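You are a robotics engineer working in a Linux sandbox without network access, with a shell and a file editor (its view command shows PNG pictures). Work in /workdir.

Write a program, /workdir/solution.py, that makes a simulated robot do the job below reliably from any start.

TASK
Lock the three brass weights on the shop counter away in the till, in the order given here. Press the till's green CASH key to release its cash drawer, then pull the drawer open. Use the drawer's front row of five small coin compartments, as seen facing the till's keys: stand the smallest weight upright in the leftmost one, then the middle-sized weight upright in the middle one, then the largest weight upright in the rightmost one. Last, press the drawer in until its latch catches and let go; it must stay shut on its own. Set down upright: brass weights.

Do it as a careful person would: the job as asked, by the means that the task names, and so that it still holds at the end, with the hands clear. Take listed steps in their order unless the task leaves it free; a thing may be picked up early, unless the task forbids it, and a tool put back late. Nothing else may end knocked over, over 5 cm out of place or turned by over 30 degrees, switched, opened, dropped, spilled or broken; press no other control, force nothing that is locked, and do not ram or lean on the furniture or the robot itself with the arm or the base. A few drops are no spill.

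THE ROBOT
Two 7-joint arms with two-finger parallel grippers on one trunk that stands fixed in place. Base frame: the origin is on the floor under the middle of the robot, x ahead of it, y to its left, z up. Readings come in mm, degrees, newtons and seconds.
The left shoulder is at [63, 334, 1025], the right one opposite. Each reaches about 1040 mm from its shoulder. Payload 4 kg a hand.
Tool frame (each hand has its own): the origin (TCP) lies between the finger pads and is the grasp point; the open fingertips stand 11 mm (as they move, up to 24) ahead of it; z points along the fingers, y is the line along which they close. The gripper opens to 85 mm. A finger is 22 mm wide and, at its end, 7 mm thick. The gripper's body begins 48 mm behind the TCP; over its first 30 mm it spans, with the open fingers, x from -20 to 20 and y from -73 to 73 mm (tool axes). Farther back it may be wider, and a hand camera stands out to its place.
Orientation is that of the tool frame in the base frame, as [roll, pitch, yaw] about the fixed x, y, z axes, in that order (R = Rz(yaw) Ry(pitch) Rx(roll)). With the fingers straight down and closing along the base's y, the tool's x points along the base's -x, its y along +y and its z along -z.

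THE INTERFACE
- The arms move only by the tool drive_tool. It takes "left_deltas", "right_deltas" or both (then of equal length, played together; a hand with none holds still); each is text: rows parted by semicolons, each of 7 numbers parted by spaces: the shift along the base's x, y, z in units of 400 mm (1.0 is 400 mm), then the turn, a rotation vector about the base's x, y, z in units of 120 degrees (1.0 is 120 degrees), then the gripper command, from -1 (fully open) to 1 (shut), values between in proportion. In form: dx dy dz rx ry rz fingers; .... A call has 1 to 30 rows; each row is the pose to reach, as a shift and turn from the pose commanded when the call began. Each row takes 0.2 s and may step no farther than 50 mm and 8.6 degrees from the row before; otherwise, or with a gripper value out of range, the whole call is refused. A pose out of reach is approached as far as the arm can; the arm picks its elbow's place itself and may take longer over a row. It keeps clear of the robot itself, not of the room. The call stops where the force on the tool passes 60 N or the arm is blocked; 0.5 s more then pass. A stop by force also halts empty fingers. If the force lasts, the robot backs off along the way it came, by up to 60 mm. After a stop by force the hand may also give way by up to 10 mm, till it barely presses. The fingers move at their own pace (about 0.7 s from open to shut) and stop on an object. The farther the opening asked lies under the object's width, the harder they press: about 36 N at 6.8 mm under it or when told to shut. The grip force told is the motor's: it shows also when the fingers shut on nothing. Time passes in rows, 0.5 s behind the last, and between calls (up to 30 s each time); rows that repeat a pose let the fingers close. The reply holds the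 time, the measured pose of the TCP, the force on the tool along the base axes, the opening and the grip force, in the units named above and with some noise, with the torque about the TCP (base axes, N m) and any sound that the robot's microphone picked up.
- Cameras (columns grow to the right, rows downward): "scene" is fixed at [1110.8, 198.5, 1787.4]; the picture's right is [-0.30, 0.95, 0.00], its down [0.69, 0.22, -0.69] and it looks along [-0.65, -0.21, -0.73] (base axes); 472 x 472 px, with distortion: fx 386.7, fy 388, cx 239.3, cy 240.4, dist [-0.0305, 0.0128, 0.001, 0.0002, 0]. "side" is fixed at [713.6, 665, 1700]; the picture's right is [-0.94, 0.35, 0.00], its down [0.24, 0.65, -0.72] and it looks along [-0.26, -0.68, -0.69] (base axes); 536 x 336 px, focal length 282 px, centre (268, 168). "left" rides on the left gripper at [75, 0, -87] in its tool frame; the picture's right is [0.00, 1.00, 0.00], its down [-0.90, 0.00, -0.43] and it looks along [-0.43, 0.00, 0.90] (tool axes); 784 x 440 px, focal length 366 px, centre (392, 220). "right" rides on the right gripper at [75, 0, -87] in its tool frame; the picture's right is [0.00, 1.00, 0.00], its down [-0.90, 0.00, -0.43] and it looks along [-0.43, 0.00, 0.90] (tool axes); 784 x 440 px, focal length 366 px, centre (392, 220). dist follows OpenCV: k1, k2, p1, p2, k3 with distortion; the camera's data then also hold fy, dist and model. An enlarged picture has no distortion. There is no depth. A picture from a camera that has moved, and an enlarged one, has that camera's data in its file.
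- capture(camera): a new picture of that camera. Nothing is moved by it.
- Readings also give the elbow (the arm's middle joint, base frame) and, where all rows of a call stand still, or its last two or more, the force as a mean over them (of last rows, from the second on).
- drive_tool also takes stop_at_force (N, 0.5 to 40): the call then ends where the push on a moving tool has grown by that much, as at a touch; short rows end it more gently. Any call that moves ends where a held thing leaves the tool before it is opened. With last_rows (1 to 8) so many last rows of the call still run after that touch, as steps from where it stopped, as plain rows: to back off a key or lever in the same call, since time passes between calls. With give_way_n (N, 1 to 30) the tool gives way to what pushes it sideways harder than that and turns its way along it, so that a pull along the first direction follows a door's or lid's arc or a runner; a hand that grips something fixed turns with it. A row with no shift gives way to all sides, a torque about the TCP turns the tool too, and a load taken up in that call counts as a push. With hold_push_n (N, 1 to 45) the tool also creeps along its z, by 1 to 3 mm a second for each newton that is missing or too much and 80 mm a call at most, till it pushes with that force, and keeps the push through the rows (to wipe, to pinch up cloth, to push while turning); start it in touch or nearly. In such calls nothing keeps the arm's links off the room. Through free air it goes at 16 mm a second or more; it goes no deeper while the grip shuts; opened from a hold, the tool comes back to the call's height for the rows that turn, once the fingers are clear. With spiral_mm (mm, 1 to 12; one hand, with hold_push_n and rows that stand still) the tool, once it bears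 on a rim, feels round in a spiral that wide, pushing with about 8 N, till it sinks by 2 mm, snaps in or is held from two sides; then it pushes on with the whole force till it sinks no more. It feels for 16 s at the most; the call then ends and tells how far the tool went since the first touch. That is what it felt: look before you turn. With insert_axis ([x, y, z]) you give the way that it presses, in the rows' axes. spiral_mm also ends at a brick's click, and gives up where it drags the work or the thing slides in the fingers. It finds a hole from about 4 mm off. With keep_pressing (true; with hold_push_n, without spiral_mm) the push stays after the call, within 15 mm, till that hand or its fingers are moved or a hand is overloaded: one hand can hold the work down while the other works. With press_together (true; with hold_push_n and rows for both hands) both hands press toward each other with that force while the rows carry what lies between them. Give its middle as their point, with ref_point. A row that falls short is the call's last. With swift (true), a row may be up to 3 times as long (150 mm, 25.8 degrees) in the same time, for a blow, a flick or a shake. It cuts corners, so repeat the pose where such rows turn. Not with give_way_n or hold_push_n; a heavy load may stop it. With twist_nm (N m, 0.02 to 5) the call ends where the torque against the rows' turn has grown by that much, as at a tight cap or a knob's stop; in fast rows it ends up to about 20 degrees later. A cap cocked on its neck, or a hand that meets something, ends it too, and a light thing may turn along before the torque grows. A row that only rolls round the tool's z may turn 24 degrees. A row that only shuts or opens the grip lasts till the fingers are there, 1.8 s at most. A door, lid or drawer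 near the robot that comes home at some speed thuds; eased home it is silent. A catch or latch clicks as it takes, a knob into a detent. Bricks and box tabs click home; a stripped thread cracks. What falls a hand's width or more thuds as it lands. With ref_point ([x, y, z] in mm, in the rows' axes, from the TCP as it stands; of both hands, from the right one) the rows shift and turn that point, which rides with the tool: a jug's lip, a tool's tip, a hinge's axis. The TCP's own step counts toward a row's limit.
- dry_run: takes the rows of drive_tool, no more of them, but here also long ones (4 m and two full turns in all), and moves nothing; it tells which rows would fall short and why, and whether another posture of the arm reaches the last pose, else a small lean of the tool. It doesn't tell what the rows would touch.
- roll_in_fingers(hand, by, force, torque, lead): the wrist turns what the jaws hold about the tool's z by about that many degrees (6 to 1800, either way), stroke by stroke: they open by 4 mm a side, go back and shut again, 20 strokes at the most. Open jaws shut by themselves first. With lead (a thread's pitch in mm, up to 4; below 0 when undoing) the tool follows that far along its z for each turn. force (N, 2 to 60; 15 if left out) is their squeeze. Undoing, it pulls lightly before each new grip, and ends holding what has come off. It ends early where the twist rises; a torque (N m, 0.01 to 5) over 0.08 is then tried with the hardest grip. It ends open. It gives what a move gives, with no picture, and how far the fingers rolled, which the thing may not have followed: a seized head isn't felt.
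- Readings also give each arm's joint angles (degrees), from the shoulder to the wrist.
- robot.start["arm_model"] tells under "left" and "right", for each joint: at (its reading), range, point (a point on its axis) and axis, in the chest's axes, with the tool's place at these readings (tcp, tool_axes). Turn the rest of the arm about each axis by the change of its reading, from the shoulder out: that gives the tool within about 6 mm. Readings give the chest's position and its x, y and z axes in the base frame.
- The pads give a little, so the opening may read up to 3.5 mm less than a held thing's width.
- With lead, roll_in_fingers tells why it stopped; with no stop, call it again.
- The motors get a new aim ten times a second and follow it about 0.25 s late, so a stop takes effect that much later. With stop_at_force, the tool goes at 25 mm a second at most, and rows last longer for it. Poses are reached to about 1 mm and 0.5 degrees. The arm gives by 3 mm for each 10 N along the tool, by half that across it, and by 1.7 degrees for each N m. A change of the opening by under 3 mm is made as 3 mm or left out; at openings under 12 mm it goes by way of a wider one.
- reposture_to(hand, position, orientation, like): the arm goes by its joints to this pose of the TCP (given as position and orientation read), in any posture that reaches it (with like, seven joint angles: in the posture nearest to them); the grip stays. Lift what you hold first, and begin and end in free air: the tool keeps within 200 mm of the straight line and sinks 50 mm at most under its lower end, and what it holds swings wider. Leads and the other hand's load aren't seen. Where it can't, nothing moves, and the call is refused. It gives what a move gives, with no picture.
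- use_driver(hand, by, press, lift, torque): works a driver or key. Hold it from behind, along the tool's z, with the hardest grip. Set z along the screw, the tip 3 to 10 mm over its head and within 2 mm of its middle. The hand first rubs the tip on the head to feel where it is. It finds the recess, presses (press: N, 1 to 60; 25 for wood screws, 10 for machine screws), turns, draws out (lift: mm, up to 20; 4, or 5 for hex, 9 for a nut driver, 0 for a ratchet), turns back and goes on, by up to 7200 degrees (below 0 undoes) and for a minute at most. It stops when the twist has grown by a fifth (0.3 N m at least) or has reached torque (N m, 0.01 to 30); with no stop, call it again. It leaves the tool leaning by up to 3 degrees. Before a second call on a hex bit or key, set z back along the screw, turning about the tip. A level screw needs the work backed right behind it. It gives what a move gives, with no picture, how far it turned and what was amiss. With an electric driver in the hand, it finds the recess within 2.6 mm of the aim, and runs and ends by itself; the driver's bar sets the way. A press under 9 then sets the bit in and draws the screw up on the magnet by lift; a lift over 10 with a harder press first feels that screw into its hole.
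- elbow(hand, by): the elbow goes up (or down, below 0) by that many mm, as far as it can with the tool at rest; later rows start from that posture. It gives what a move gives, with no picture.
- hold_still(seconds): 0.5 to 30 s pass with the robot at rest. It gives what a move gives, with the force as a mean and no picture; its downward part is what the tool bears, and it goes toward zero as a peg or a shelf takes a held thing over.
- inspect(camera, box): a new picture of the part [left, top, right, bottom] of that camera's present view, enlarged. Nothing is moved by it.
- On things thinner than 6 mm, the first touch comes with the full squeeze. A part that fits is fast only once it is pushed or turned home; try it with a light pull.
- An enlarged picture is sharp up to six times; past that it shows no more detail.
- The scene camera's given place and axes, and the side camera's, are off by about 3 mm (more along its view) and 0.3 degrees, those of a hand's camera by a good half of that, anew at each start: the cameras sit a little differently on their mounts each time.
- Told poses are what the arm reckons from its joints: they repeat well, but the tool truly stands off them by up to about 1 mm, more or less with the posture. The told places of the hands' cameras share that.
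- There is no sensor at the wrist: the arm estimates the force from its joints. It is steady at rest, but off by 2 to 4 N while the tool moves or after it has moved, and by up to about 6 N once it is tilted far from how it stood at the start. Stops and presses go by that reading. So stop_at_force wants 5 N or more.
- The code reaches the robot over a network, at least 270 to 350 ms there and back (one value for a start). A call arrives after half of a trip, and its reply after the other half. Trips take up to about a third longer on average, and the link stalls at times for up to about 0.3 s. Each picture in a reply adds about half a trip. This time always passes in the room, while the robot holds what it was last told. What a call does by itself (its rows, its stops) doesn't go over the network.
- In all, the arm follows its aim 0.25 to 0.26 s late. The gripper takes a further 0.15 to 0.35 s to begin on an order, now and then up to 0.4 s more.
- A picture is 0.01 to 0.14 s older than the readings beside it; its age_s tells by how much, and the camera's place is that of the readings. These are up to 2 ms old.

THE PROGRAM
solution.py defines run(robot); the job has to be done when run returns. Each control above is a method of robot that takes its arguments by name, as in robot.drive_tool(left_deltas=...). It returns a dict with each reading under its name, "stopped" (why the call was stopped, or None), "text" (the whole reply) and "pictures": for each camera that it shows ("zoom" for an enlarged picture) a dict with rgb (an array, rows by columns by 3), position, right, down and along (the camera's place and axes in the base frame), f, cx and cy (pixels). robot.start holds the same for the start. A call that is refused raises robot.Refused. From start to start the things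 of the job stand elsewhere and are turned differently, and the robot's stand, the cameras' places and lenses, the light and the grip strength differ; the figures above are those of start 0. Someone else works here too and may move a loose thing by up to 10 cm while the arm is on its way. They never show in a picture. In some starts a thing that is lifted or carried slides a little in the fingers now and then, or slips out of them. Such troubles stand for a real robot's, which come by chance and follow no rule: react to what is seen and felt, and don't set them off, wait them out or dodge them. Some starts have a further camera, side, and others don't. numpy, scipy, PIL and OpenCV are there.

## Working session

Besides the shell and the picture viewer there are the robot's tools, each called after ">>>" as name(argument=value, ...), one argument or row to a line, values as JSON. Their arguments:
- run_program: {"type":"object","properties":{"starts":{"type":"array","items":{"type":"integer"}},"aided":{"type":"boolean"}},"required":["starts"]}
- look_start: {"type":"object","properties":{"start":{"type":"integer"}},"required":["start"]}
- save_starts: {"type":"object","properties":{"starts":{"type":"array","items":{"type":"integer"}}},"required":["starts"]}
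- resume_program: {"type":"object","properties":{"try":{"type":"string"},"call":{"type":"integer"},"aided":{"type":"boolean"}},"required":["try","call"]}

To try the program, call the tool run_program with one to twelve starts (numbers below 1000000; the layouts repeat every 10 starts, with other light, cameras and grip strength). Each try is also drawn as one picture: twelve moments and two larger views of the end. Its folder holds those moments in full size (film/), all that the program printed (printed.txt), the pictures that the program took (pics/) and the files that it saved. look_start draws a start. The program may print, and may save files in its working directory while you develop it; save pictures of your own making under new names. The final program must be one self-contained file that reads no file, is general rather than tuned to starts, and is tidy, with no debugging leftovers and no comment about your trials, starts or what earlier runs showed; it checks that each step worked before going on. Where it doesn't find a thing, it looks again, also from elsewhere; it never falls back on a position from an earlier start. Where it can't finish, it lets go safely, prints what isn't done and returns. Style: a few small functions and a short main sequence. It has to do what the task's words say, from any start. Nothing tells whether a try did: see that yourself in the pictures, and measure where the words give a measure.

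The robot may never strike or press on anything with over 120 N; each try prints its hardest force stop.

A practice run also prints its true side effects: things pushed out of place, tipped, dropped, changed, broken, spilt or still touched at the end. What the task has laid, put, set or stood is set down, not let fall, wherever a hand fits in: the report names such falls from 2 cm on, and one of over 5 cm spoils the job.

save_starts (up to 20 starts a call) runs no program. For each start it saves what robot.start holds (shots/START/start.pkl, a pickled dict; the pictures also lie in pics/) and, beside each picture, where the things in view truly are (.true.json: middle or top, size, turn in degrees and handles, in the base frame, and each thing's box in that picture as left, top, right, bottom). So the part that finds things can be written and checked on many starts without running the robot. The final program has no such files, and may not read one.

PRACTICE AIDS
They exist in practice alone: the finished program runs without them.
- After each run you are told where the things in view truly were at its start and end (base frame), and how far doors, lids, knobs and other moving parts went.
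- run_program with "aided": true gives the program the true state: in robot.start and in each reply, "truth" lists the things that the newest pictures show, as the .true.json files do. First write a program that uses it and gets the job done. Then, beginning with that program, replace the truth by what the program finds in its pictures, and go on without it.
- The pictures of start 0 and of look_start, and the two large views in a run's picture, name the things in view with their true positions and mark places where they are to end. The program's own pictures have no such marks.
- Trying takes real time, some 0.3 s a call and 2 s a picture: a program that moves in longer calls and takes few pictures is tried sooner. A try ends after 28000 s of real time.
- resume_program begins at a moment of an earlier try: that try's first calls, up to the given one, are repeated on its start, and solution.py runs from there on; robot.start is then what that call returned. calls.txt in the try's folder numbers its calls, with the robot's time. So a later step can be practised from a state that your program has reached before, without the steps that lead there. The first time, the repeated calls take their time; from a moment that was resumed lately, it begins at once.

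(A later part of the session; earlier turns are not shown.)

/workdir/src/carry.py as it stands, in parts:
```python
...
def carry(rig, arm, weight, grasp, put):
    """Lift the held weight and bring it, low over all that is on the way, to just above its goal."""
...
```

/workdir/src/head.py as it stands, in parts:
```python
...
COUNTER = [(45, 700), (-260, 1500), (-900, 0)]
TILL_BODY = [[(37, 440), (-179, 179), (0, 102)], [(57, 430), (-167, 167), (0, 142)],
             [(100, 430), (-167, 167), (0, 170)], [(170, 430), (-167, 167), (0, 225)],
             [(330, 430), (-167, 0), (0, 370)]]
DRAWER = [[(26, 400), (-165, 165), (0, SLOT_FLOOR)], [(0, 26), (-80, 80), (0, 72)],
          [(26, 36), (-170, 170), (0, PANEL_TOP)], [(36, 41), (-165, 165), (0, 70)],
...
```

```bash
                    merits, postures = arm.rate(positions[batch], rotations[batch], self.till)
                    merits -= costs[batch] + 3 * (arm in self.parked)
                    ranked += [entry + (arm,) for entry in zip(merits, batch, postures) if np.isfinite(entry[0])]
            for merit, k, posture, arm in sorted(ranked, key=lambda entry: -entry[0])[:4]:
                log('chosen', arm.hand, k, round(merit, 1), round(costs[k], 1), len(ranked), [len(q) for q in queues.values()])
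                for other in self.arms:
                    self.rise(other) if other is arm else self.park(other)
                self.parked.discard(arm)
                if arm.repose((positions[k, 0], rotations[k, 0]), posture):
                    return arm, k
        raise OutOfReach("no arm reaches there")

    def begin_path(self, options, arms=None):
        """As begin, for options (cost, tool axes, places); gives the arm and the poses after the start."""
        costs, tools, places = zip(*options)
        places = np.array([[self.free_air(path[0]), *path] for path in places])
        arm, k = self.begin(costs, places, np.repeat(np.array(tools)[:, None], places.shape[1], 1), arms)
        return arm, [(place, tools[k]) for place in places[k, 1:]]
E
cat > src/looking.py <<'E'


# ---------------------------------------------------------------- looking about

def search_pictures(rig):
    """Pictures that may show the till: first those at hand, then from other places."""
    yield rig.robot.start["pictures"].values()
    for arm in rig.arms:
        rig.park(arm)
    fixed = [name for name in rig.robot.start["pictures"] if name not in ("left", "right")]
    yield [rig.robot.capture(camera=name)["pictures"][name] for name in fixed]
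    for bearing in (-20, 20, -50, 50):
        poses = [rig.arms[0].viewpoint(turn("z", bearing) @ [720, 0, 1050], aim(bearing, tilt, 0), 480) for tilt in (25, 35, 45)]
        try:
            arm, _ = rig.begin([0, 1, 2], [[pose[0]] for pose in poses], [[pose[1]] for pose in poses])
        except OutOfReach:
            continue
        yield [arm.picture()]


def view_keypad(rig, arm, earlier):
    """Look at the keypad from a pose unlike the earlier ones: (camera axes, the till's pose as it seems)."""
    till, options = rig.till, []
    for heading, tilt, roll, distance in itertools.product((-60, -30, 0, 30, 60), (0, 17, 32, 45), range(0, 360, 45), (240, 330)):
        axes = till.aim(heading, tilt, roll)
        position, tool = arm.viewpoint(till.world(KEYPAD_MIDDLE), axes, distance)
        if (tilt or not heading) and till.local(position)[2] > FREE_AIR + 30:
            alike = sum(np.trace(axes.T @ other) + 1 for other, _ in earlier)
            options.append((8 * alike + abs(tilt - 17) / 5 + abs(heading) / 30 + distance / 20, tool, [position]))
    rig.begin_path(options, [arm])
    view = View(arm.picture())
    match, pose = spot_till(view)
    if match < KEYPAD_MATCH:
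        raise Unfinished("the keypad is not to be seen")
    return view.axes, fit_keypad(view, pose, keypad_pattern(1.3))[1]


def measure_till(rig):
    """Find the till's place, and how the hand cameras sit on their mounts, from close views of the keypad."""
    rows, values, headings = [], [], []
    for number, arm in enumerate(rig.arms):
        sights = []
        try:
            for _ in range(3):
                sights.append(view_keypad(rig, arm, sights))
        except Unfinished:
            pass
        for axes, pose in sights:
            rows.append(np.c_[np.eye(3), -axes * (number == 0), -axes * (number == 1)])
            values.append(pose[:3] + turn("z", pose[3]) @ KEYPAD_MIDDLE)
            headings.append(pose[3])
            log('keypad', arm.hand, values[-1], pose)
    if not rows:
        return False
    mounts_are_small = 0.3 * np.eye(9)[3:]
    solution = np.linalg.lstsq(np.concatenate(rows + [mounts_are_small]), np.concatenate(values + [np.zeros(6)]))[0]
    middle, rig.arms[0].mount, rig.arms[1].mount = solution.reshape(3, 3)
    rig.till = Till(middle - turn("z", np.median(headings)) @ KEYPAD_MIDDLE, np.median(headings))
    log('till', rig.till.origin, rig.till.heading, solution[3:], np.concatenate(rows) @ solution - np.concatenate(values))
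    return True


def find_till(rig):
    for pictures in search_pictures(rig):
        match, pose = max((spot_till(View(picture)) for picture in pictures), key=lambda found: found[0])
        if match > KEYPAD_MATCH:
            rig.till = Till(pose[:3], pose[3])
            if measure_till(rig):
                rig.ground = Ground(rig.till)
                return
    raise Unfinished("the till was not found")


def look(rig, spot, variety=0.0):
    """Take two pictures of a spot from above; renew what is known of the weights and things about it."""
    till, ground, options = rig.till, rig.ground, []
    ground.update(rig.weights)
    leans = [(0, 0)] + list(itertools.product(range(-180, 180, 45), (12, 25, 38)))
    for (heading, tilt), roll, distance, side in itertools.product(leans, range(0, 360, 45), (250, 330), (-1, 1)):
        position, tool = rig.arms[0].viewpoint(spot, till.aim(heading, tilt, roll - heading), distance)
        half = till.world([32, 32 * side, 0]) - till.origin
        cost = tilt / 2.5 + distance / 10 + variety * np.random.random()
        options.append((cost, tool, [position - half, position + half]))
    tools, places = (np.array(part) for part in list(zip(*options))[1:])
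    free = np.all([ground.room(places[:, k] - 25 * UP, tools, 85, 24) >= 10 for k in (0, 1)], axis=0)
    arm, poses = rig.begin_path(list(itertools.compress(options, free)))
    arm.set_gap(85)
    views = []
    for pose in poses:
        arm.approach(*pose)
        views.append(hand_view(arm))
    map_things(views, ground)
    find_weights(views, rig.weights, ground)
    log_look(rig, spot)


def find_weight(rig, weight):
    """Look for a weight where it should be, then farther and farther from there."""
    till = rig.till
    spots = [till.world([140, y, 15]) for y in (290, 460, 630)]
    if weight.middle is not None:
        spots += [till.world([300, y, 15]) for y in (300, 500, 700)] + [till.world([140, 800, 15])]
        spots += [till.world([SLOT_X + 60 - till.out, y, 40]) for y in (90, -90)]
        spots = [weight.middle] + sorted(spots, key=lambda spot: np.linalg.norm(spot - weight.middle))
    else:
        spots += [till.world([x, y, 15]) for x, y in ((140, 800), (300, 300), (300, 500), (300, 700))]
    for variety, spot in [(0, spot) for spot in spots] + [(25, spot) for spot in spots[:4]]:
        try:
            look(rig, spot, variety)
        except OutOfReach:
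            continue
        if weight.seen:
            return
    raise Unfinished("it is nowhere to be seen")
E
cat > src/drawer.py <<'E'


# ---------------------------------------------------------------- the key and the drawer

def press_key(rig, force):
    """Press the CASH key with shut fingers. Tells whether the latch clicked."""
    till, options = rig.till, []
    stroke = till.aim(0, KEY_SLOPE, 0)[:, 2]
    for roll, ahead, aside in itertools.product((0, 90, 180, 270), (0, 10, 20), (-20, -10, 0, 10, 20)):
        tool = till.aim(0, KEY_SLOPE + ahead, 0) @ turn("x", aside) @ turn("z", roll)
        touch = till.world(on_keypad(-3.0, -3.0)) - tip_length(0) * tool[:, 2]
        options.append((np.hypot(ahead, aside) / 2, tool, [touch - 90 * tool[:, 2], touch - 16 * stroke, touch + 10 * stroke]))
    arm, (above, near, deep) = rig.begin_path(options)
    arm.set_gap(0)
    arm.move(*near)
    arm.approach(*deep, step=3, stop_at_force=force)
    clicked = arm.heard_click()
    arm.move(*above)
    return clicked


def pull_lip(rig):
    """Pinch the pull from the side and draw the drawer out a little. Tells whether it came."""
    till, options = rig.till, []
    pull = till.world([-70, 0, 0]) - till.origin
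    for heading, pitch, along in itertools.product((-55, -45, -30, -15, 0, 15, 30, 45, 55), (8, 15), (-45, 0, 45)):
        tool = till.aim(heading, 90 - pitch, 90 if heading < 0 else -90)
        reach = tip_length(30) * np.cos(np.radians(heading)) + 11 * abs(np.sin(np.radians(heading)))
        grip = till.world([20 - reach - till.out, along, PULL_GRIP_Z + (pitch - 10) * 0.3])
        back = -45 * np.r_[tool[:2, 2], 0]
        path = [grip + 1.5 * back + (FREE_AIR - 60) * UP, grip + back, grip, grip + pull + back, grip + pull + back + 170 * UP]
        options.append((abs(heading) / 15 + pitch / 4, tool, path))
    arm, (_, near, grip, _, _) = rig.begin_path(options)
    arm.set_gap(55)
    arm.move(*near)
    arm.approach(*grip, step=6, stop_at_force=8)
    arm.set_gap(0)
    start = arm.position
    if 20 < arm.gap < 36:
        arm.shift(pull, step=6, stop_at_force=16)
    travel = till.local(start)[0] - till.local(arm.position)[0]
    till.out += travel if travel > 10 else 0
    arm.set_gap(55)
    arm.shift(near[0] - grip[0])
    arm.shift(170 * UP)
    return till.out > 50


def slide_drawer(rig):
    """Pinch the drawer's front panel from above and draw it out. Tells whether the drawer is far enough out."""
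    till, options = rig.till, []
    for roll, tilt, along in itertools.product((0, 180), (-15, 0, 15), (-110, 0, 110)):
        tool = till.aim(-90, tilt, roll)
        here, there = (till.world([PANEL_X - out, along, PANEL_TOP - 11]) - tip_length(10) * tool[:, 2] for out in (till.out, DRAWER_OUT))
        options.append((abs(tilt) / 3 + abs(along) / 50, tool, [here + 30 * UP, here, there, there + 130 * UP]))
    arm, (near, here, there, _) = rig.begin_path(options)
    arm.set_gap(32)
    arm.move(*near)
    if not arm.approach(*here, step=5, stop_at_force=8):
        arm.set_gap(0)
    if 7 < arm.gap < 20:
        arm.shift(there[0] - here[0], step=14)
        till.out = PANEL_X - till.local(arm.position)[0]
    log('out', till.out)
    arm.set_gap(32)
    arm.shift(60 * UP)
    return till.out > DRAWER_OUT - 15


def open_drawer(rig):
    for force in (9, 13, 17):
        clicked = press_key(rig, force)
        log('click', clicked)
        if (clicked or force > 10) and pull_lip(rig):
            break
    else:
        raise Unfinished("the drawer did not come free")
    if not any(slide_drawer(rig) for _ in range(3)):
        raise Unfinished("the drawer did not come out")


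def shut_drawer(rig):
    """Ease the drawer in with shut fingers till its latch catches."""
    till, options = rig.till, []
    for tilt, roll, along in itertools.product((0, 10, 20, 30), (0, 180), (-40, 0, 40)):
        tool = till.aim(0, tilt, roll)
        reach = tip_length(0) * tool[:, 2] + 11 * till.aim(0, tilt, 0)[:, 0]
        places = [till.world([-out, along, 54]) - reach for out in (till.out + 25, 30, -12, 50)]
        options.append((abs(tilt - 20) / 5 + abs(along) / 40, tool, places + [places[-1] + 170 * UP]))
    arm, (near, nearly, beyond, back, _) = rig.begin_path(options)
    arm.set_gap(0)
    arm.move(near[0] + 100 * UP, near[1])
    arm.move(*near)
    arm.approach(*nearly, step=12)
    for force in (20, 30, 40):
        stopped = arm.approach(*beyond, step=4, stop_at_force=force)
        clicked, till.out = arm.heard_click(), till.local(beyond[0])[0] - till.local(arm.position)[0] - 12
        log('home', till.out, clicked)
        if stopped and clicked and till.out < 8:
            break
        arm.move(*nearly)
    arm.move(*back)
    if not (clicked and till.out < 8):
        raise Unfinished("its latch was not heard to catch")
E
cat > src/carry.py <<'E'


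# ---------------------------------------------------------------- moving a weight

@dataclass
class Grasp:
    """A way to hold a weight: the tool's pose in the weight's own axes, from its middle."""
    cost: float
    width: float
    position: np.ndarray
    rotation: np.ndarray


def grasps(size):
    """Across the body from ever lower down, across the knob, and from end to end."""
    def grasp(cost, width, rotation, height, beyond):
        position = (height - WEIGHT_MIDDLE) * size * UP + (beyond - tip_length(width)) * rotation[:, 2]
        return Grasp(cost, width, position, rotation)

    for roll in (0, 180):
        for lean, height in itertools.product((0, 12, 22, 32, 40, 48, 60, 75, 90, 110, 135), (0.5, 0.68, 0.85)):
            yield grasp(10 * (height - 0.5), size, aim(0, lean, roll), height, 8)
        for lean, height in itertools.product((48, 60, 75, 90), (0.3, 0.5, 0.68)):
            yield grasp(8, size, aim(0, lean, roll), height, 4)
        for lean in (0, 12, 22):
            yield grasp(20, 0.56 * size, aim(0, lean, roll), 1.3, 0.2 * size)
        yield grasp(15, WEIGHT_LENGTH * size, turn("x", 90) @ aim(0, 90, roll), WEIGHT_LENGTH / 2, 6)


def hand_poses(rig, grasp, middles, axes, clearances):
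    """The ways to have the hand at a weight so placed, the fingers open by one of the clearances, that touch nothing.

    Gives their costs, positions, rotations, openings and which of the places each belongs to."""
    spins = Rotation.from_euler("z", np.arange(0, 360, 15)[:, None], degrees=True).as_matrix()
    frames = np.array([frame_along(axis) if axis[2] < 0.9999 else turn("z", rig.till.heading) for axis in axes])
    frames, places = (frames[:, None] @ spins).reshape(-1, 3, 3), np.repeat(np.arange(len(axes)), len(spins))
    positions, rotations = np.array(middles)[places] + frames @ grasp.position, frames @ grasp.rotation
    tilts = np.degrees(np.arccos(np.clip(-rotations[:, 2, 2], -1, 1)))
    keep = (tilts < 56) & (np.abs(rotations[:, 2, 1]) < 0.14) & np.any([arm.reaches(positions, rotations) for arm in rig.arms], axis=0)
    positions, rotations, tilts, places = positions[keep], rotations[keep], tilts[keep], places[keep]
    gaps = np.minimum(grasp.width + np.array(clearances), 85)
    rooms = [rig.ground.room(positions, rotations, gap, tip_length(grasp.width)) for gap in gaps]
    costs = np.interp(rooms, [0, 1, 3, 6, 10], [1000, 20, 9, 3, 0]) + 4 * np.arange(len(gaps))[:, None] + tilts / 5
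    keep = costs.min(0) < 1000
    return costs.min(0)[keep], positions[keep], rotations[keep], gaps[costs.argmin(0)][keep], places[keep]


def plan_transfer(rig, weight, goals):
    """Choose a grasp and one of the goals (cost, middle, axis), and bring an arm over the weight."""
    options, (goal_costs, middles, axes) = [], zip(*goals)
    for grasp in grasps(weight.size):
        picks = list(zip(*hand_poses(rig, grasp, [weight.middle], [weight.axis], (24, 14, 7))))
        if not picks:
            continue
        put_costs, positions, rotations, _, places = hand_poses(rig, grasp, middles, axes, (RELEASE,))
        for pick_cost, position, rotation, gap, _ in picks:
            angles = np.degrees(np.arccos(np.clip(((rotations * rotation).sum((1, 2)) - 1) / 2, -1, 1)))
            costs = grasp.cost + pick_cost + put_costs + np.array(goal_costs)[places] + angles / 25
            costs += weight.tries * np.random.random(len(costs))
            options += [(costs[k], grasp, gap, (position, rotation), (positions[k], rotations[k]), goals[places[k]])
                        for k in np.argsort(costs)[:6] if angles[k] < 170]
    if not options:
        raise OutOfReach("there is no room for the fingers")
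    paths = [key_poses(rig, pick, put) for _, _, _, pick, put, _ in options]
    arm, k = rig.begin([option[0] for option in options], *zip(*paths))
    return arm, *options[k][1:]


def key_poses(rig, pick, put):
    """The positions and rotations that an arm has to reach for a transfer."""
    halfway = Rotation.from_matrix([pick[1], put[1]]).mean().as_matrix()
    middle = np.r_[(pick[0] + put[0])[:2] / 2, rig.till.origin[2] + 170]
    return ([rig.free_air(pick[0]), pick[0], pick[0] + 90 * UP, middle, put[0] + 90 * UP, put[0]],
            [pick[1]] * 3 + [halfway] + [put[1]] * 2)


def slot_goals(rig, weight):
    middle = rig.till.slot(weight.slot) + WEIGHT_MIDDLE * weight.size * UP
    aside = (0,) if weight.size > 40 else (0, -5, 5)
    return [(abs(x) / 3 + abs(y) / 2, middle + turn("z", rig.till.heading) @ [x, y, 0], UP) for x in (0, 4, 8) for y in aside]


def counter_goals(rig, weight, lying):
    """Free places on the counter where a weight can be put down to be gripped anew."""
    ground, step = rig.ground, 10
    free = ndimage.distance_transform_edt((ground.known & (ground.top == 0))[::step, ::step]) * step
    places = ground.places(step)
    costs = np.maximum(0, 80 - free) / 3 + np.linalg.norm(places - weight.middle, axis=-1) / 40 + rig.till.local(places)[..., 0] / 25
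    costs[free < 0.7 * weight.size + 12] = np.inf
    axes = directions(rig.till.heading + np.arange(90, 271, 45), 90) if lying else [UP]
    goals = []
    while np.isfinite(costs.min()) and len(goals) < 6 * len(axes):
        place = places.reshape(-1, 3)[costs.argmin()]
        goals += [(costs.min(), place + resting_height(axis, weight.size) * UP, axis) for axis in axes]
        costs[np.linalg.norm(places - place, axis=-1) < 50] = np.inf
    return goals


def safest_way(ground, start, end, size):
    """Points 5 mm apart from start to end, round tall things and for as short as can be over the floor."""
    step = 10
    top, fixed = (layer[::step, ::step] for layer in (widen(ground.top, int(size / 2) + 8), widen(-ground.fixed, 12)))
    risk = np.where(ground.fixed[::step, ::step] == 0, top / 7, np.interp(top, [70, 82], [1, 9]))
    risk = 1 + ndimage.gaussian_filter(np.where(fixed > 0, 12, risk), 1.0)
    nodes = np.arange(risk.size).reshape(risk.shape)
    inner, links = nodes[2:-2, 2:-2].ravel(), [(0, 1), (1, 0), (1, 1), (1, -1), (1, 2), (2, 1), (1, -2), (2, -1)]
    ends = [inner + x * risk.shape[1] + y for x, y in links]
    costs = [np.hypot(*link) * (risk.flat[inner] + risk.flat[end]) for link, end in zip(links, ends)]
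    graph = sparse.csr_array((np.concatenate(costs), (np.tile(inner, len(links)), np.concatenate(ends))), (risk.size,) * 2)
    first, node = (nodes[tuple(np.array(ground.cells(point)) // step)] for point in (start, end))
    before, way = sparse.csgraph.dijkstra(graph, False, first, True)[1], [end]
    while (node := before[node]) not in (first, -9999):
        way.append(ground.places(step).reshape(-1, 3)[node])
    way = np.array([start] + way[::-1]) * [1, 1, 0]
    way = resample(way, np.linspace(0, 1, 400))
    way[1:-1] = ndimage.gaussian_filter1d(way, 400 * 8 / (lengths(way)[-1] + 8), axis=0, mode="nearest")[1:-1]
    return resample(way, np.linspace(0, 1, int(lengths(way)[-1] / 5) + 30))


def lengths(way):
    return np.r_[0, np.cumsum(np.linalg.norm(np.diff(way, axis=0), axis=1) + 1e-6)]


def resample(way, shares):
    return np.stack([np.interp(shares * lengths(way)[-1], lengths(way), column) for column in way.T], 1)


def carry(rig, arm, weight, grasp, put):
    """Lift the held weight and bring it, low over all that is on the way, to just above its goal."""
    ground, start = rig.ground, arm.position
    held = (weight.surface() - grasp.position) @ grasp.rotation
    middle = -grasp.position @ grasp.rotation
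    spin = Rotation.from_matrix(put[1] @ arm.rotation.T).as_rotvec(degrees=True)
    way = safest_way(ground, start + arm.rotation @ middle, put[0] + put[1] @ middle, weight.size)
    shares = np.linspace(0, 1, len(way))
    rotations = Rotation.from_rotvec(np.outer(shares, spin), degrees=True).as_matrix() @ arm.rotation
    positions = way - rotations @ middle
    load, hand = (positions[:, None] + points @ rotations.mT for points in (held, hand_points(grasp.width, tip_length(grasp.width))))
    lifts = np.max([15 - ground.height(points, ground.widened[10]).min(1) for points in (load, hand)]
                   + [rig.till.origin[2] + 36 - load[..., 2].min(1)], axis=0)
    along = lengths(way)
    lifts = (lifts - 1.2 * np.maximum(0, np.abs(along - along[:, None]) - 12)).max(1)
    path = np.c_[positions + np.outer(lifts, UP), 5 * shares * np.linalg.norm(spin)]
    path = np.r_[[np.r_[start, 0]], path]
    count = int(lengths(path)[-1] / 26) + 4
    speeds = np.minimum(np.arange(1, count + 1), np.arange(count, 0, -1)).clip(max=3)
    rows = resample(path, np.r_[0, np.cumsum(speeds)] / speeds.sum())
    log('carry', np.round(rig.till.local(rows[::2, :3])).astype(int).tolist())
    turns = Rotation.from_rotvec(np.outer(rows[:, 3] / max(rows[-1, 3], 1e-6), spin), degrees=True)
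    return not arm.follow(rows[:, :3] - start, turns)


def holds(arm, grasp):
    return 0.95 * grasp.width - 4.5 < arm.gap < grasp.width + 4


def set_down(arm, grasp, put):
    """Lower the held weight till it stands, and open the fingers. Tells whether it was held to the end."""
    if not arm.approach(put[0] + 16 * UP, put[1], step=12):
        arm.approach(put[0] - 10 * UP, step=4, stop_at_force=7)
    kept = holds(arm, grasp)
    log('landed', arm.position - put[0], kept)
    if kept:
        arm.set_gap(grasp.width + RELEASE)
    return kept


def still_there(rig, arm, weight):
    """Whether the weight is between the open fingers, as expected."""
    patch = Patch([hand_view(arm)], weight.middle, 1.1 * weight.size, rig.ground)
    axes = np.tile(weight.axis, (9, 1))
    _, shift = climb(lambda shifts: patch.score(weight.middle + np.c_[shifts, np.zeros(9)], axes, weight.size), [0, 0], [2, 2], 3)
    quality = patch.quality(weight.middle + np.r_[shift, 0], weight.axis, weight.size)
    log('there', shift, quality)
    return np.linalg.norm(shift) < 6 and quality > 0.5


def transfer(rig, weight, goals):
    """Take a weight to one of the goals. Whatever comes of it, weight.middle tells where to look next."""
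    arm, grasp, gap, pick, put, (_, middle, axis) = plan_transfer(rig, weight, goals)
    log_plan(rig, weight, grasp, gap, pick, put)
    weight.seen = False
    arm.set_gap(gap)
    arm.move(pick[0] + 95 * UP, pick[1])
    arm.approach(*pick, step=8, stop_at_force=8)
    if abs(arm.position[2] - pick[0][2]) < 4 and still_there(rig, arm, weight):
        arm.set_gap(0.95 * grasp.width - 7.5)
        if holds(arm, grasp):
            weight.set_down = False
            if carry(rig, arm, weight, grasp, put) and holds(arm, grasp):
                weight.set_down = set_down(arm, grasp, put)
            elif holds(arm, grasp):
                put_back(rig, arm, weight, grasp, pick)
            weight.middle = np.r_[arm.position[:2], rig.till.origin[2] + 30]
        else:
            arm.set_gap(gap)
    arm.shift(75 * UP, step=15)


def put_back(rig, arm, weight, grasp, pick):
    """After a stop on the way, return the held weight to where it was taken from."""
    arm.shift(40 * UP)
    if carry(rig, arm, weight, grasp, pick):
        set_down(arm, grasp, pick)
    elif holds(arm, grasp):
        arm.shift(-150 * UP, step=5, stop_at_force=7)
        arm.set_gap(grasp.width + RELEASE)


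def in_its_slot(rig, weight):
    offset = np.abs(rig.till.local(weight.middle) - rig.till.local(rig.till.slot(weight.slot)))
    return weight.seen and weight.axis[2] > 0.97 and (offset < [44, 30, WEIGHT_MIDDLE * weight.size + 8]).all()


def advance(rig, weight):
    """Bring a weight to its compartment or, if no grasp allows that, to a better place for the next one."""
    rig.ground.update([other for other in rig.weights if other is not weight])
    for goals in (slot_goals(rig, weight), counter_goals(rig, weight, False), counter_goals(rig, weight, True)):
        try:
            if goals:
                return transfer(rig, weight, goals)
        except OutOfReach as e:
            log('no plan', e)
    raise Unfinished("it can't be gripped where it is")


def stow(rig, weight):
    weight.seen = False
    while True:
        find_weight(rig, weight)
        if weight.set_down and in_its_slot(rig, weight):
            return
        weight.tries += 1
        if weight.tries > 10:
            raise Unfinished("it would not stay there")
        advance(rig, weight)
E
cat > src/main.py <<'E'


# ---------------------------------------------------------------- the job

def run(robot):
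    rig = Rig(robot)
    find_till(rig)
    open_drawer(rig)
    for weight in rig.weights:
        stow(rig, weight)
    shut_drawer(rig)
    for arm in rig.arms:
        rig.rise(arm)
E
cat > src/dev.py <<'E'
import os, time
TRUTH = {}
def log(*a):
    np.set_printoptions(precision=1, suppress=True, linewidth=250)
    with open('log.txt', 'a') as f: print(*a, file=f)
def log_drive(arm, n):
    r = arm.reading
    log('  drive', arm.hand, n, arm.position, 'gap', arm.gap, 'F', r[arm.hand + '_contact_force'], r['time'],
        [l[:110] for l in r['text'].split('\n') if l.strip() and not l.startswith(('left_', 'right_', 'chest', 'time')) and 'joints allow' not in l])
def log_picture(r, arm):
    for t in r.get('truth', []): TRUTH[t['name']] = t
    names = sorted(f for f in os.listdir('pics') if f.endswith('png')) if os.path.isdir('pics') else []
    log('PIC', names[-1] if names else None, arm.gap, arm.mount.round(2).tolist(),
        [(t['name'][:6], t['centre'], t.get('tilt'), t.get('yaw'), t.get('now')) for t in r.get('truth', []) if 'brass' in t['name'] or 'cash drawer' in t['name']])
    return r
def log_look(rig, spot):
    out = []
    for w in rig.weights:
        t = TRUTH.get(w.name + ' brass weight')
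        if w.seen:
            out.append(f"{w.name} at {rig.till.local(w.middle)} lean {np.degrees(np.arccos(w.axis[2])):.0f}" + (f" ERR {w.middle + w.axis * w.size * .1375 - t['centre']} true {t['tilt']}" if t else ''))
    log('LOOK', rig.till.local(spot), 'out', round(rig.till.out, 1), TRUTH.get('till cash drawer', {}).get('now'), *out)
    cv2.imwrite(f"map_{len([f for f in os.listdir('.') if f.startswith('map_')]):02d}.png", np.clip(np.maximum(rig.ground.things, rig.ground.fixed) * 2 + 20 + 20 * rig.ground.known, 0, 255).astype('u1')[::-2, ::-2])
def log_plan(rig, w, grasp, gap, pick, put):
    R = turn('z', rig.till.heading).T
    d = lambda p: (rig.till.local(p[0]), 'tilt', round(np.degrees(np.arccos(min(1, -p[1][2, 2])))), 'x', R @ p[1][:, 0], 'z', R @ p[1][:, 2])
    log('PLAN', w.name, 'cost', round(grasp.cost, 1), 'w', round(grasp.width), 'gap', round(gap), 'pick', *d(pick), 'put', *d(put))

E
python - <<'E'
p='/workdir/src/head.py';s=open(p).read()
s=s.replace('''# A weight's body''','''# The weights in the order of the job: name, diameter, and coin compartment counted from the left.
WEIGHTS = [("small", 25.1, 0), ("middle", 31.6, 2), ("large", 42.9, 4)]
# A weight's body''').replace('''WEIGHT_LENGTH, WEIGHT_MIDDLE = 1.375, 0.55
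''','''WEIGHT_LENGTH, WEIGHT_MIDDLE = 1.375, 0.55

FREE_AIR = 230.0  # height over the counter from which an arm may swing round
RELEASE = 7.0  # by how much the fingers open to let go
KEYPAD_MATCH = 0.6  # the least correlation that counts as the keypad

''').replace('KEY_SLOPE, KEY_PITCH = 17.5, 24.0\n','KEY_SLOPE, KEY_PITCH = 17.5, 24.0\nKEYPAD_MIDDLE = np.array([155.3, -47.0, 166.3])\n')
open(p,'w').write(s)
p='/workdir/src/geometry.py';s=open(p).read()
s=s.replace('''def turn(axis''','''class OutOfReach(Unfinished):
    """No arm can make a move."""


def turn(axis''')
open(p,'w').write(s)
p='/workdir/src/ground.py';s=open(p).read()
s=s.replace("    set_down: bool = False\n","    set_down: bool = False\n    tries: int = 0\n")
open(p,'w').write(s)
p='/workdir/src/see_till.py';s=open(p).read()
s=s.replace('''mount=np.zeros(6)):
        """The mount is the camera's error in its own axes: a shift (mm) and a turn (degrees)."""
        self.picture, self.rgb = picture, np.asarray(picture["rgb"], np.float32)
        axes = np.c_[picture["right"], picture["down"], picture["along"]]
        self.position = picture["position"] + axes @ mount[:3]
        self.axes = axes @ turn("xyz", mount[3:])
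''','''mount=(0, 0, 0)):
        """The mount is how far the camera truly sits from its given place, in its own axes."""
        self.rgb = np.asarray(picture["rgb"], np.float32)
        self.brightness = np.log(self.rgb[..., 1] + 15)
        self.axes = np.c_[picture["right"], picture["down"], picture["along"]]
        self.position = picture["position"] + self.axes @ mount
''').replace('def keypad_match(view, image, poses','def keypad_match(view, poses').replace('''    values = np.nan_to_num(view.sample(image, points @ rotations.mT + poses[:, None, :3]), nan=np.median(image[::9, ::9]))
''','''    values = view.sample(view.brightness, points @ rotations.mT + poses[:, None, :3])
    values = np.nan_to_num(values, nan=np.median(view.brightness[::9, ::9]))
''').replace("    image, display = np.log(green + 15), on_keypad","    display = on_keypad").replace('view, image, ','view, ').replace('''    middle = on_keypad(36.0, 72.0)
    start = pose[:3] + turn("z", pose[3]) @ middle''','''    start = pose[:3] + turn("z", pose[3]) @ KEYPAD_MIDDLE''').replace('rotations.apply(middle)','rotations.apply(KEYPAD_MIDDLE)')
open(p,'w').write(s)
E
cat > build.sh <<'E'
#!/bin/bash
cd /workdir/src && cat head.py dev.py geometry.py ground.py arms.py see_till.py see_weights.py looking.py drawer.py carry.py ${1:-main}.py > ../solution.py
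E
chmod +x build.sh; ./build.sh; python -c "import solution"; wc -l solution.py
cat > fake.py <<'E'
"""kinematic stand-in for the robot, to check plans offline"""
import pickle,json,glob,sys,numpy as np,importlib.util,time
from scipy.spatial.transform import Rotation as Rot
spec=importlib.util.spec_from_file_location('sol','solution.py');S=importlib.util.module_from_spec(spec);spec.loader.exec_module(S)
np.set_printoptions(precision=1,suppress=True,linewidth=250)
class Fake:
    class Refused(Exception):pass
    def __init__(s,n):
        s.start=pickle.load(open(f'shots/{n}/start.pkl','rb'));s.th=th={}
        for f in glob.glob(f'shots/{n}/pics/*.true.json'):
            for t in json.load(open(f))['things']: th[t['name']]=t
        s.r=dict(s.start);s.r.update(stopped=None,text='');s.A={h:S.Arm(s,h) for h in('left','right')};s.width=0;s.worst=0
        d=th['till cash drawer'];s.till=S.Till(np.r_[d['handles'][0][:2],880],np.degrees(np.arctan2(-d['axis'][1],-d['axis'][0])))
    def setq(s,h,q):
        t,R,_,_=s.A[h].forward(q[None]);s.r=dict(s.r);s.r[h+'_position']=list(t[0]);s.r[h+'_orientation']=list(Rot.from_matrix(R[0]).as_euler('xyz',degrees=True));s.r[h+'_joint angles']=list(q);s.r['text']='heard: click'
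    def reposture_to(s,hand,position,orientation,like): s.setq(hand,np.array(like));return s.r
    def drive_tool(s,left_deltas=None,right_deltas=None,**k):
        h='left' if left_deltas else 'right';rows=np.array([r.split() for r in (left_deltas or right_deltas).split(';')],float)
        z=np.r_[np.zeros((1,7)),rows];d=np.diff(z,axis=0);Rz=Rot.from_rotvec(120*z[:,3:6],degrees=True)
        assert len(rows)<=30 and np.linalg.norm(d[:,:3],axis=1).max()*400<=50 and np.linalg.norm(d[:,3:6],axis=1).max()*120<=8.6,rows
        p=np.array(s.r[h+'_position']);R=S.turn('xyz',s.r[h+'_orientation']);q=np.array(s.r[h+'_joint angles'])[None]
        for r in rows:
            q,m=s.A[h].inverse(q,(p+400*r[:3])[None],(Rot.from_rotvec(120*r[3:6],degrees=True).as_matrix()@R)[None],8);s.worst=max(s.worst,m[0])
        s.setq(h,q[0]);s.r[h+'_finger_gap']=max(s.width,(1-rows[-1,6])*42.5);return s.r
def setup(n,out=220.):
    f=Fake(n);rig=S.Rig(f);rig.till=f.till;f.till.out=out;rig.ground=g=S.Ground(f.till)
    for w in rig.weights: w.middle=np.array(f.th[w.name+' brass weight']['centre'])-S.UP*w.size*.1375;w.axis=S.UP;w.seen=True
    v=int(f.till.local(rig.weights[2].middle)[1])-100+330
    g.things[330+74:330+114,v-35:v+35]=25;g.things[330+74:330+114,v-20:v+20]=80;g.things[330+130:330+400,v-50:v+50]=30
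    g.known[330:330+300,500:1000]=True
    return f,rig
S.still_there=lambda *a:True
_lp=S.log_plan
def lp(rig,w,grasp,*a): rig.robot.width=grasp.width;_lp(rig,w,grasp,*a)
S.log_plan=lp
S.hand_view=lambda arm:None;S.map_things=S.find_weights=S.log_look=lambda *a:None
S.log=lambda *a:(print(*a) if a[0] in SHOW else None)
SHOW=('chosen','PLAN','no plan','carry')
if __name__=='__main__':
    for n in sys.argv[1:]:
        print('==',n);t=time.time();f,rig=setup(int(n))
        for w in rig.weights:
            f.width=0;S.look(rig,w.middle);S.advance(rig,w);w.middle=S.slot_goals(rig,w)[0][1];w.seen=True;f.width=0;S.look(rig,w.middle)
            print('t',round(time.time()-t),'miss',round(f.worst,1))
E
python fake.py 0 4 2>&1 | cut -c1-420
```

```text
1237 solution.py
== 0
chosen left 6 -1.5 25.0 221 [166, 59]
chosen left 866 -6.2 6.1 307 [1336, 108]
PLAN small cost 1.8 w 25 gap 49 pick [124.  239.   32.8] tilt 0 x [0. 1. 0.] z [ 0.  0. -1.] put [-131.   125.    56.1] tilt 0 x [0. 1. 0.] z [ 0.  0. -1.]
carry [[124, 239, 33], [124, 239, 57], [121, 237, 104], [92, 226, 141], [67, 207, 178], [42, 172, 190], [10, 149, 170], [-14, 129, 133], [-44, 120, 102], [-88, 120, 114], [-127, 122, 111]]
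chosen left 9 -4.7 25.0 273 [491, 562]
t 8 miss 0.0
chosen left 5 -1.0 25.0 242 [402, 48]
chosen left 2170 12.4 7.5 200 [2447, 0]
PLAN middle cost 1.8 w 32 gap 56 pick [104.  529.   37.3] tilt 0 x [-0. -1.  0.] z [ 0.  0. -1.] put [-127.    0.   60.] tilt 0 x [-0. -1.  0.] z [ 0.  0. -1.]
carry [[104, 529, 37], [104, 529, 63], [142, 520, 73], [193, 520, 73], [244, 520, 73], [290, 500, 73], [336, 477, 73], [382, 454, 73], [427, 431, 73], [450, 388, 73], [450, 346, 93], [450, 313, 132], [448, 280, 170], [416, 243, 170], [365, 240, 170], [314, 240, 170], [263, 240, 170], [212, 240, 170], [161, 240, 170], [115, 240, 160], [83, 231, 134], [59, 209, 173], [29, 179, 194], [9, 150, 159], [-15, 125, 122], [-47
chosen right 28 -6.7 25.0 303 [324, 638]
t 16 miss 1096.2
chosen left 28 -4.0 25.0 269 [389, 75]
chosen left 2801 7.4 16.5 237 [687, 64]
PLAN large cost 3.5 w 43 gap 67 pick [102.6 444.1  50.1] tilt 22 x [-0.2  0.9 -0.4] z [ 0.1 -0.4 -0.9] put [-133.6 -119.9   72.6] tilt 22 x [ 0.2  0.9 -0.4] z [-0.1 -0.4 -0.9]
carry [[103, 444, 50], [103, 444, 75], [141, 454, 86], [192, 455, 86], [242, 455, 86], [293, 455, 86], [343, 455, 86], [393, 453, 86], [436, 427, 86], [449, 380, 86], [450, 330, 86], [449, 279, 86], [420, 241, 86], [370, 235, 86], [320, 235, 86], [270, 235, 86], [219, 235, 86], [169, 235, 86], [128, 235, 107], [96, 235, 146], [68, 222, 185], [39, 193, 207], [9, 163, 189], [-14, 140, 150], [-34, 106, 125], [-55, 62, 1
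chosen left 9 -3.4 25.0 301 [199, 702]
t 25 miss 1096.2
== 4
chosen left 4 -6.0 25.0 182 [217, 15]
chosen left 5 -4.6 24.7 116 [126, 0]
PLAN small cost 0.0 w 25 gap 49 pick [124.6 213.2  28. ] tilt 12 x [ 0.3  0.9 -0.2] z [-0.1 -0.2 -1. ] put [-131.   121.7   51.2] tilt 12 x [-0.  -1.  -0.2] z [ 0.   0.2 -1. ]
carry [[125, 213, 28], [125, 213, 53], [125, 213, 104], [111, 219, 125], [97, 222, 144], [81, 220, 163], [69, 209, 179], [60, 195, 185], [51, 180, 185], [39, 167, 185], [26, 157, 180], [12, 148, 161], [1, 137, 142], [-13, 126, 136], [-29, 119, 134], [-45, 118, 115], [-62, 117, 109], [-80, 117, 109], [-97, 117, 109], [-115, 117, 109], [-129, 120, 107]]
chosen left 13 -2.0 25.0 256 [711, 283]
t 6 miss 0.0
chosen left 5 -1.9 25.0 170 [682, 9]
chosen left 2332 16.8 7.5 92 [4281, 0]
PLAN middle cost 1.8 w 32 gap 56 pick [103.9 499.9  37.3] tilt 0 x [ 0. -1.  0.] z [ 0.  0. -1.] put [-127.   -0.   60.] tilt 0 x [ 0. -1.  0.] z [ 0.  0. -1.]
carry [[104, 500, 37], [104, 500, 62], [138, 480, 73], [172, 444, 73], [180, 398, 78], [170, 352, 84], [170, 319, 122], [164, 288, 160], [143, 247, 170], [110, 230, 149], [78, 226, 148], [55, 205, 186], [24, 173, 188], [5, 145, 153], [-19, 121, 118], [-49, 91, 112], [-83, 57, 118], [-115, 19, 118], [-127, 0, 112]]
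chosen left 9 -0.6 25.0 297 [617, 325]
t 14 miss 0.0
chosen left 5 -0.9 25.0 170 [664, 22]
chosen left 349 16.9 6.5 157 [3520, 0]
PLAN large cost 3.5 w 43 gap 67 pick [103.9 409.4  51.2] tilt 0 x [ 0.3 -1.   0. ] z [ 0.  0. -1.] put [-135.  -125.    73.6] tilt 0 x [ 0.3 -1.   0. ] z [ 0.  0. -1.]
carry [[104, 409, 51], [104, 409, 76], [142, 404, 87], [169, 368, 96], [170, 329, 119], [170, 297, 158], [153, 256, 170], [112, 230, 170], [76, 225, 173], [52, 202, 208], [17, 167, 206], [-6, 144, 168], [-27, 116, 135], [-47, 75, 126], [-68, 32, 132], [-82, -15, 132], [-105, -59, 132], [-127, -104, 131], [-135, -125, 136]]
chosen left 9 -0.6 25.0 355 [453, 363]
t 22 miss 0.0
```

```bash
cd /workdir && python - <<'E'
p='/workdir/src/head.py';s=open(p).read()
a=s.index('TILL_BODY');b=s.index('DRAWER = ')
s=s[:a]+'''TILL_BODY = [[(37, 440), (-179, 179), (0, 102)], [(260, 430), (-167, 167), (0, 230)], [(330, 430), (-167, 0), (0, 370)],
             *[[(x, 430), (-167, 167), (0, 138 + 0.35 * (x - 57))] for x in range(57, 260, 25)]]
'''+s[b:]
open(p,'w').write(s)
p='/workdir/src/carry.py';s=open(p).read()
s=s.replace("top / 7, np.interp(top, [70, 82], [1, 9]))","(top.clip(0, 100) / 28) ** 2, np.interp(top, [70, 82, 105, 130], [1, 8, 8, 16]))")
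s=s.replace("    risk = 1 + ndimage.gaussian_filter(np.where(fixed > 0, 12, risk), 1.0)","    risk = 1 + ndimage.gaussian_filter(np.maximum(12 * (fixed > 0), risk), 1.0)")
open(p,'w').write(s)
p='/workdir/src/arms.py';s=open(p).read()
s=s.replace("3 * (arm in self.parked)","6 * (arm in self.parked)")
open(p,'w').write(s)
E
./build.sh; python fake.py 0 2>&1 | grep -v chosen | cut -c1-520
```

```text
== 0
PLAN small cost 1.8 w 25 gap 49 pick [124.  239.   32.8] tilt 0 x [0. 1. 0.] z [ 0.  0. -1.] put [-131.   125.    56.1] tilt 0 x [0. 1. 0.] z [ 0.  0. -1.]
carry [[124, 239, 33], [124, 239, 57], [104, 230, 98], [77, 216, 135], [52, 196, 171], [19, 167, 174], [0, 140, 141], [-27, 122, 105], [-63, 120, 114], [-112, 120, 114], [-131, 125, 105]]
t 7 miss 0.0
PLAN middle cost 1.8 w 32 gap 56 pick [104.  529.   37.3] tilt 0 x [-0. -1.  0.] z [ 0.  0. -1.] put [-127.    0.   60.] tilt 0 x [-0. -1.  0.] z [ 0.  0. -1.]
carry [[104, 529, 37], [104, 529, 62], [132, 504, 73], [165, 469, 73], [170, 424, 82], [170, 374, 82], [167, 325, 82], [150, 291, 105], [125, 256, 118], [90, 235, 120], [65, 215, 158], [41, 191, 190], [15, 160, 171], [-6, 134, 135], [-33, 107, 112], [-66, 74, 118], [-101, 39, 118], [-123, 6, 116]]
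t 13 miss 0.0
PLAN large cost 3.5 w 43 gap 67 pick [102.6 444.1  50.1] tilt 22 x [ 0.2 -0.9  0.4] z [ 0.1 -0.4 -0.9] put [-133.6 -119.9   72.6] tilt 22 x [-0.2 -0.9  0.4] z [-0.1 -0.4 -0.9]
carry [[103, 444, 50], [103, 444, 75], [132, 428, 95], [161, 391, 95], [169, 345, 95], [165, 297, 95], [140, 257, 94], [108, 245, 108], [80, 234, 146], [49, 210, 167], [14, 179, 174], [-7, 147, 151], [-25, 115, 125], [-42, 70, 125], [-62, 29, 131], [-84, -14, 131], [-105, -57, 131], [-126, -100, 130], [-134, -120, 135]]
t 20 miss 0.0
```

>>> run_program(
  starts=[1,4],
  aided=true,
)

```text
start 1: the program crashed; ended at 462 s after 189 calls; force stops 0; side effects: weight on the floor; stamp was pushed out of place; weight was dropped, not set down; middle brass weight was let fall 91 cm into its place; picture: runs/011_start1/film.png
truly, at the start (base frame, mm): till cash key middle [717.0, -339.0, 1034.0], slid to -0.0 (shut 0.0, open 2.0); till cash drawer middle [765.0, -220.0, 916.0], slid to 0.0 (shut 0.0, open 300.0); small brass weight middle [720.0, 10.0, 897.0], turned 90.0 degrees; middle brass weight middle [700.0, 300.0, 902.0], turned 90.0 degrees; large brass weight middle [700.0, 210.0, 910.0], turned 90.0 degrees
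truly, at the end (base frame, mm): till cash key middle [717.0, -339.0, 1034.0], slid to -0.0 (shut 0.0, open 2.0); till cash drawer middle [535.0, -220.0, 916.0], slid to 229.7 (shut 0.0, open 300.0); small brass weight middle [456.0, -94.0, 920.0], turned 45.0 degrees; left till coin slot top [453.0, -95.0, 903.0], turned -90.0 degrees; middle brass weight middle [583.0, -41.0, 22.0], turned 59.0 degrees; third till coin slot top [453.0, -220.0, 903.0], turned -90.0 degrees; large brass weight middle [700.0, 210.0, 910.0], turned 90.0 degrees; right till coin slot top [453.0, -345.0, 903.0], turned -90.0 degrees; till one key middle [740.0, -195.0, 1041.0], slid to -0.0 (shut 0.0, open 2.0); till five key middle [763.0, -219.0, 1048.0], slid to -0.0 (shut 0.0, open 2.0); till void key middle [786.0, -339.0, 1056.0], slid to -0.0 (shut 0.0, open 2.0); rubber stamp middle [680.0, 42.0, 919.0], turned 118.0 degrees
truly, parts that move: till cash key slides from 0 (shut) to 2 (open) mm: -0 at the start, -0 to 1.4 on the way, -0 at the end; till cash drawer slides from 0 (shut) to 300 (open) mm: 0 at the start, 0 to 229.7 on the way, 229.7 at the end; till one key slides from 0 (shut) to 2 (open) mm: -0 at the start, -0 to -0 on the way, -0 at the end; till five key slides from 0 (shut) to 2 (open) mm: -0 at the start, -0 to -0 on the way, -0 at the end; till void key slides from 0 (shut) to 2 (open) mm: -0 at the start, -0 to -0 on the way, -0 at the end; shop counter fourth drawer slides from 0 (shut) to 340 (open) mm: 0 at the start, 0 to 0 on the way, 0 at the end; next customer button slides from 0 (shut) to 4 (open) mm: -0 at the start, -0 to -0 on the way, -0 at the end; shop counter third drawer slides from 0 (shut) to 340 (open) mm: 0 at the start, 0 to 0 on the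 way, 0 at the end
Traceback (most recent call last):
  File "solution.py", line 1233, in run
    stow(rig, weight)
    ~~~~^^^^^^^^^^^^^
  File "solution.py", line 1217, in stow
    find_weight(rig, weight)
    ~~~~~~~~~~~^^^^^^^^^^^^^
  File "solution.py", line 883, in find_weight
    raise Unfinished("it is nowhere to be seen")
<run_path>.Unfinished: it is nowhere to be seen

start 4: the program ran to its end; ended at 458 s after 174 calls; force stops 0; side effects: none; picture: runs/011_start4/film.png
truly, at the start (base frame, mm): till cash key middle [676.0, 267.0, 1034.0], slid to -0.0 (shut 0.0, open 2.0); till cash drawer middle [626.0, 385.0, 916.0], slid to 0.0 (shut 0.0, open 300.0); small brass weight middle [445.0, 502.0, 897.0], turned 135.0 degrees; middle brass weight middle [226.0, 693.0, 902.0], turned 135.0 degrees; large brass weight middle [290.0, 629.0, 910.0], turned 135.0 degrees; till one key middle [590.0, 385.0, 1041.0], slid to -0.0 (shut 0.0, open 2.0); rubber stamp middle [354.0, 552.0, 919.0], turned 135.0 degrees; till five key middle [624.0, 385.0, 1048.0], slid to -0.0 (shut 0.0, open 2.0)
truly, at the end (base frame, mm): till cash key middle [676.0, 267.0, 1034.0], slid to -0.0 (shut 0.0, open 2.0); till cash drawer middle [626.0, 385.0, 916.0], slid to -0.0 (shut 0.0, open 300.0); small brass weight middle [478.0, 416.0, 920.0], turned -27.0 degrees; middle brass weight middle [571.0, 333.0, 925.0], turned 121.0 degrees; large brass weight middle [653.0, 239.0, 933.0], turned 60.0 degrees; till one key middle [590.0, 385.0, 1041.0], slid to -0.0 (shut 0.0, open 2.0); till five key middle [624.0, 385.0, 1048.0], slid to -0.0 (shut 0.0, open 2.0); till void key middle [725.0, 316.0, 1056.0], slid to -0.0 (shut 0.0, open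 2.0); rubber stamp middle [354.0, 552.0, 919.0], turned 135.0 degrees
truly, parts that move: till cash key slides from 0 (shut) to 2 (open) mm: -0 at the start, -0 to 1.2 on the way, -0 at the end; till cash drawer slides from 0 (shut) to 300 (open) mm: 0 at the start, 0 to 219.2 on the way, -0 at the end; till one key slides from 0 (shut) to 2 (open) mm: -0 at the start, -0 to -0 on the way, -0 at the end; till five key slides from 0 (shut) to 2 (open) mm: -0 at the start, -0 to -0 on the way, -0 at the end; till void key slides from 0 (shut) to 2 (open) mm: -0 at the start, -0 to -0 on the way, -0 at the end; shop counter fourth drawer slides from 0 (shut) to 340 (open) mm: 0 at the start, 0 to 0 on the way, 0 at the end
```

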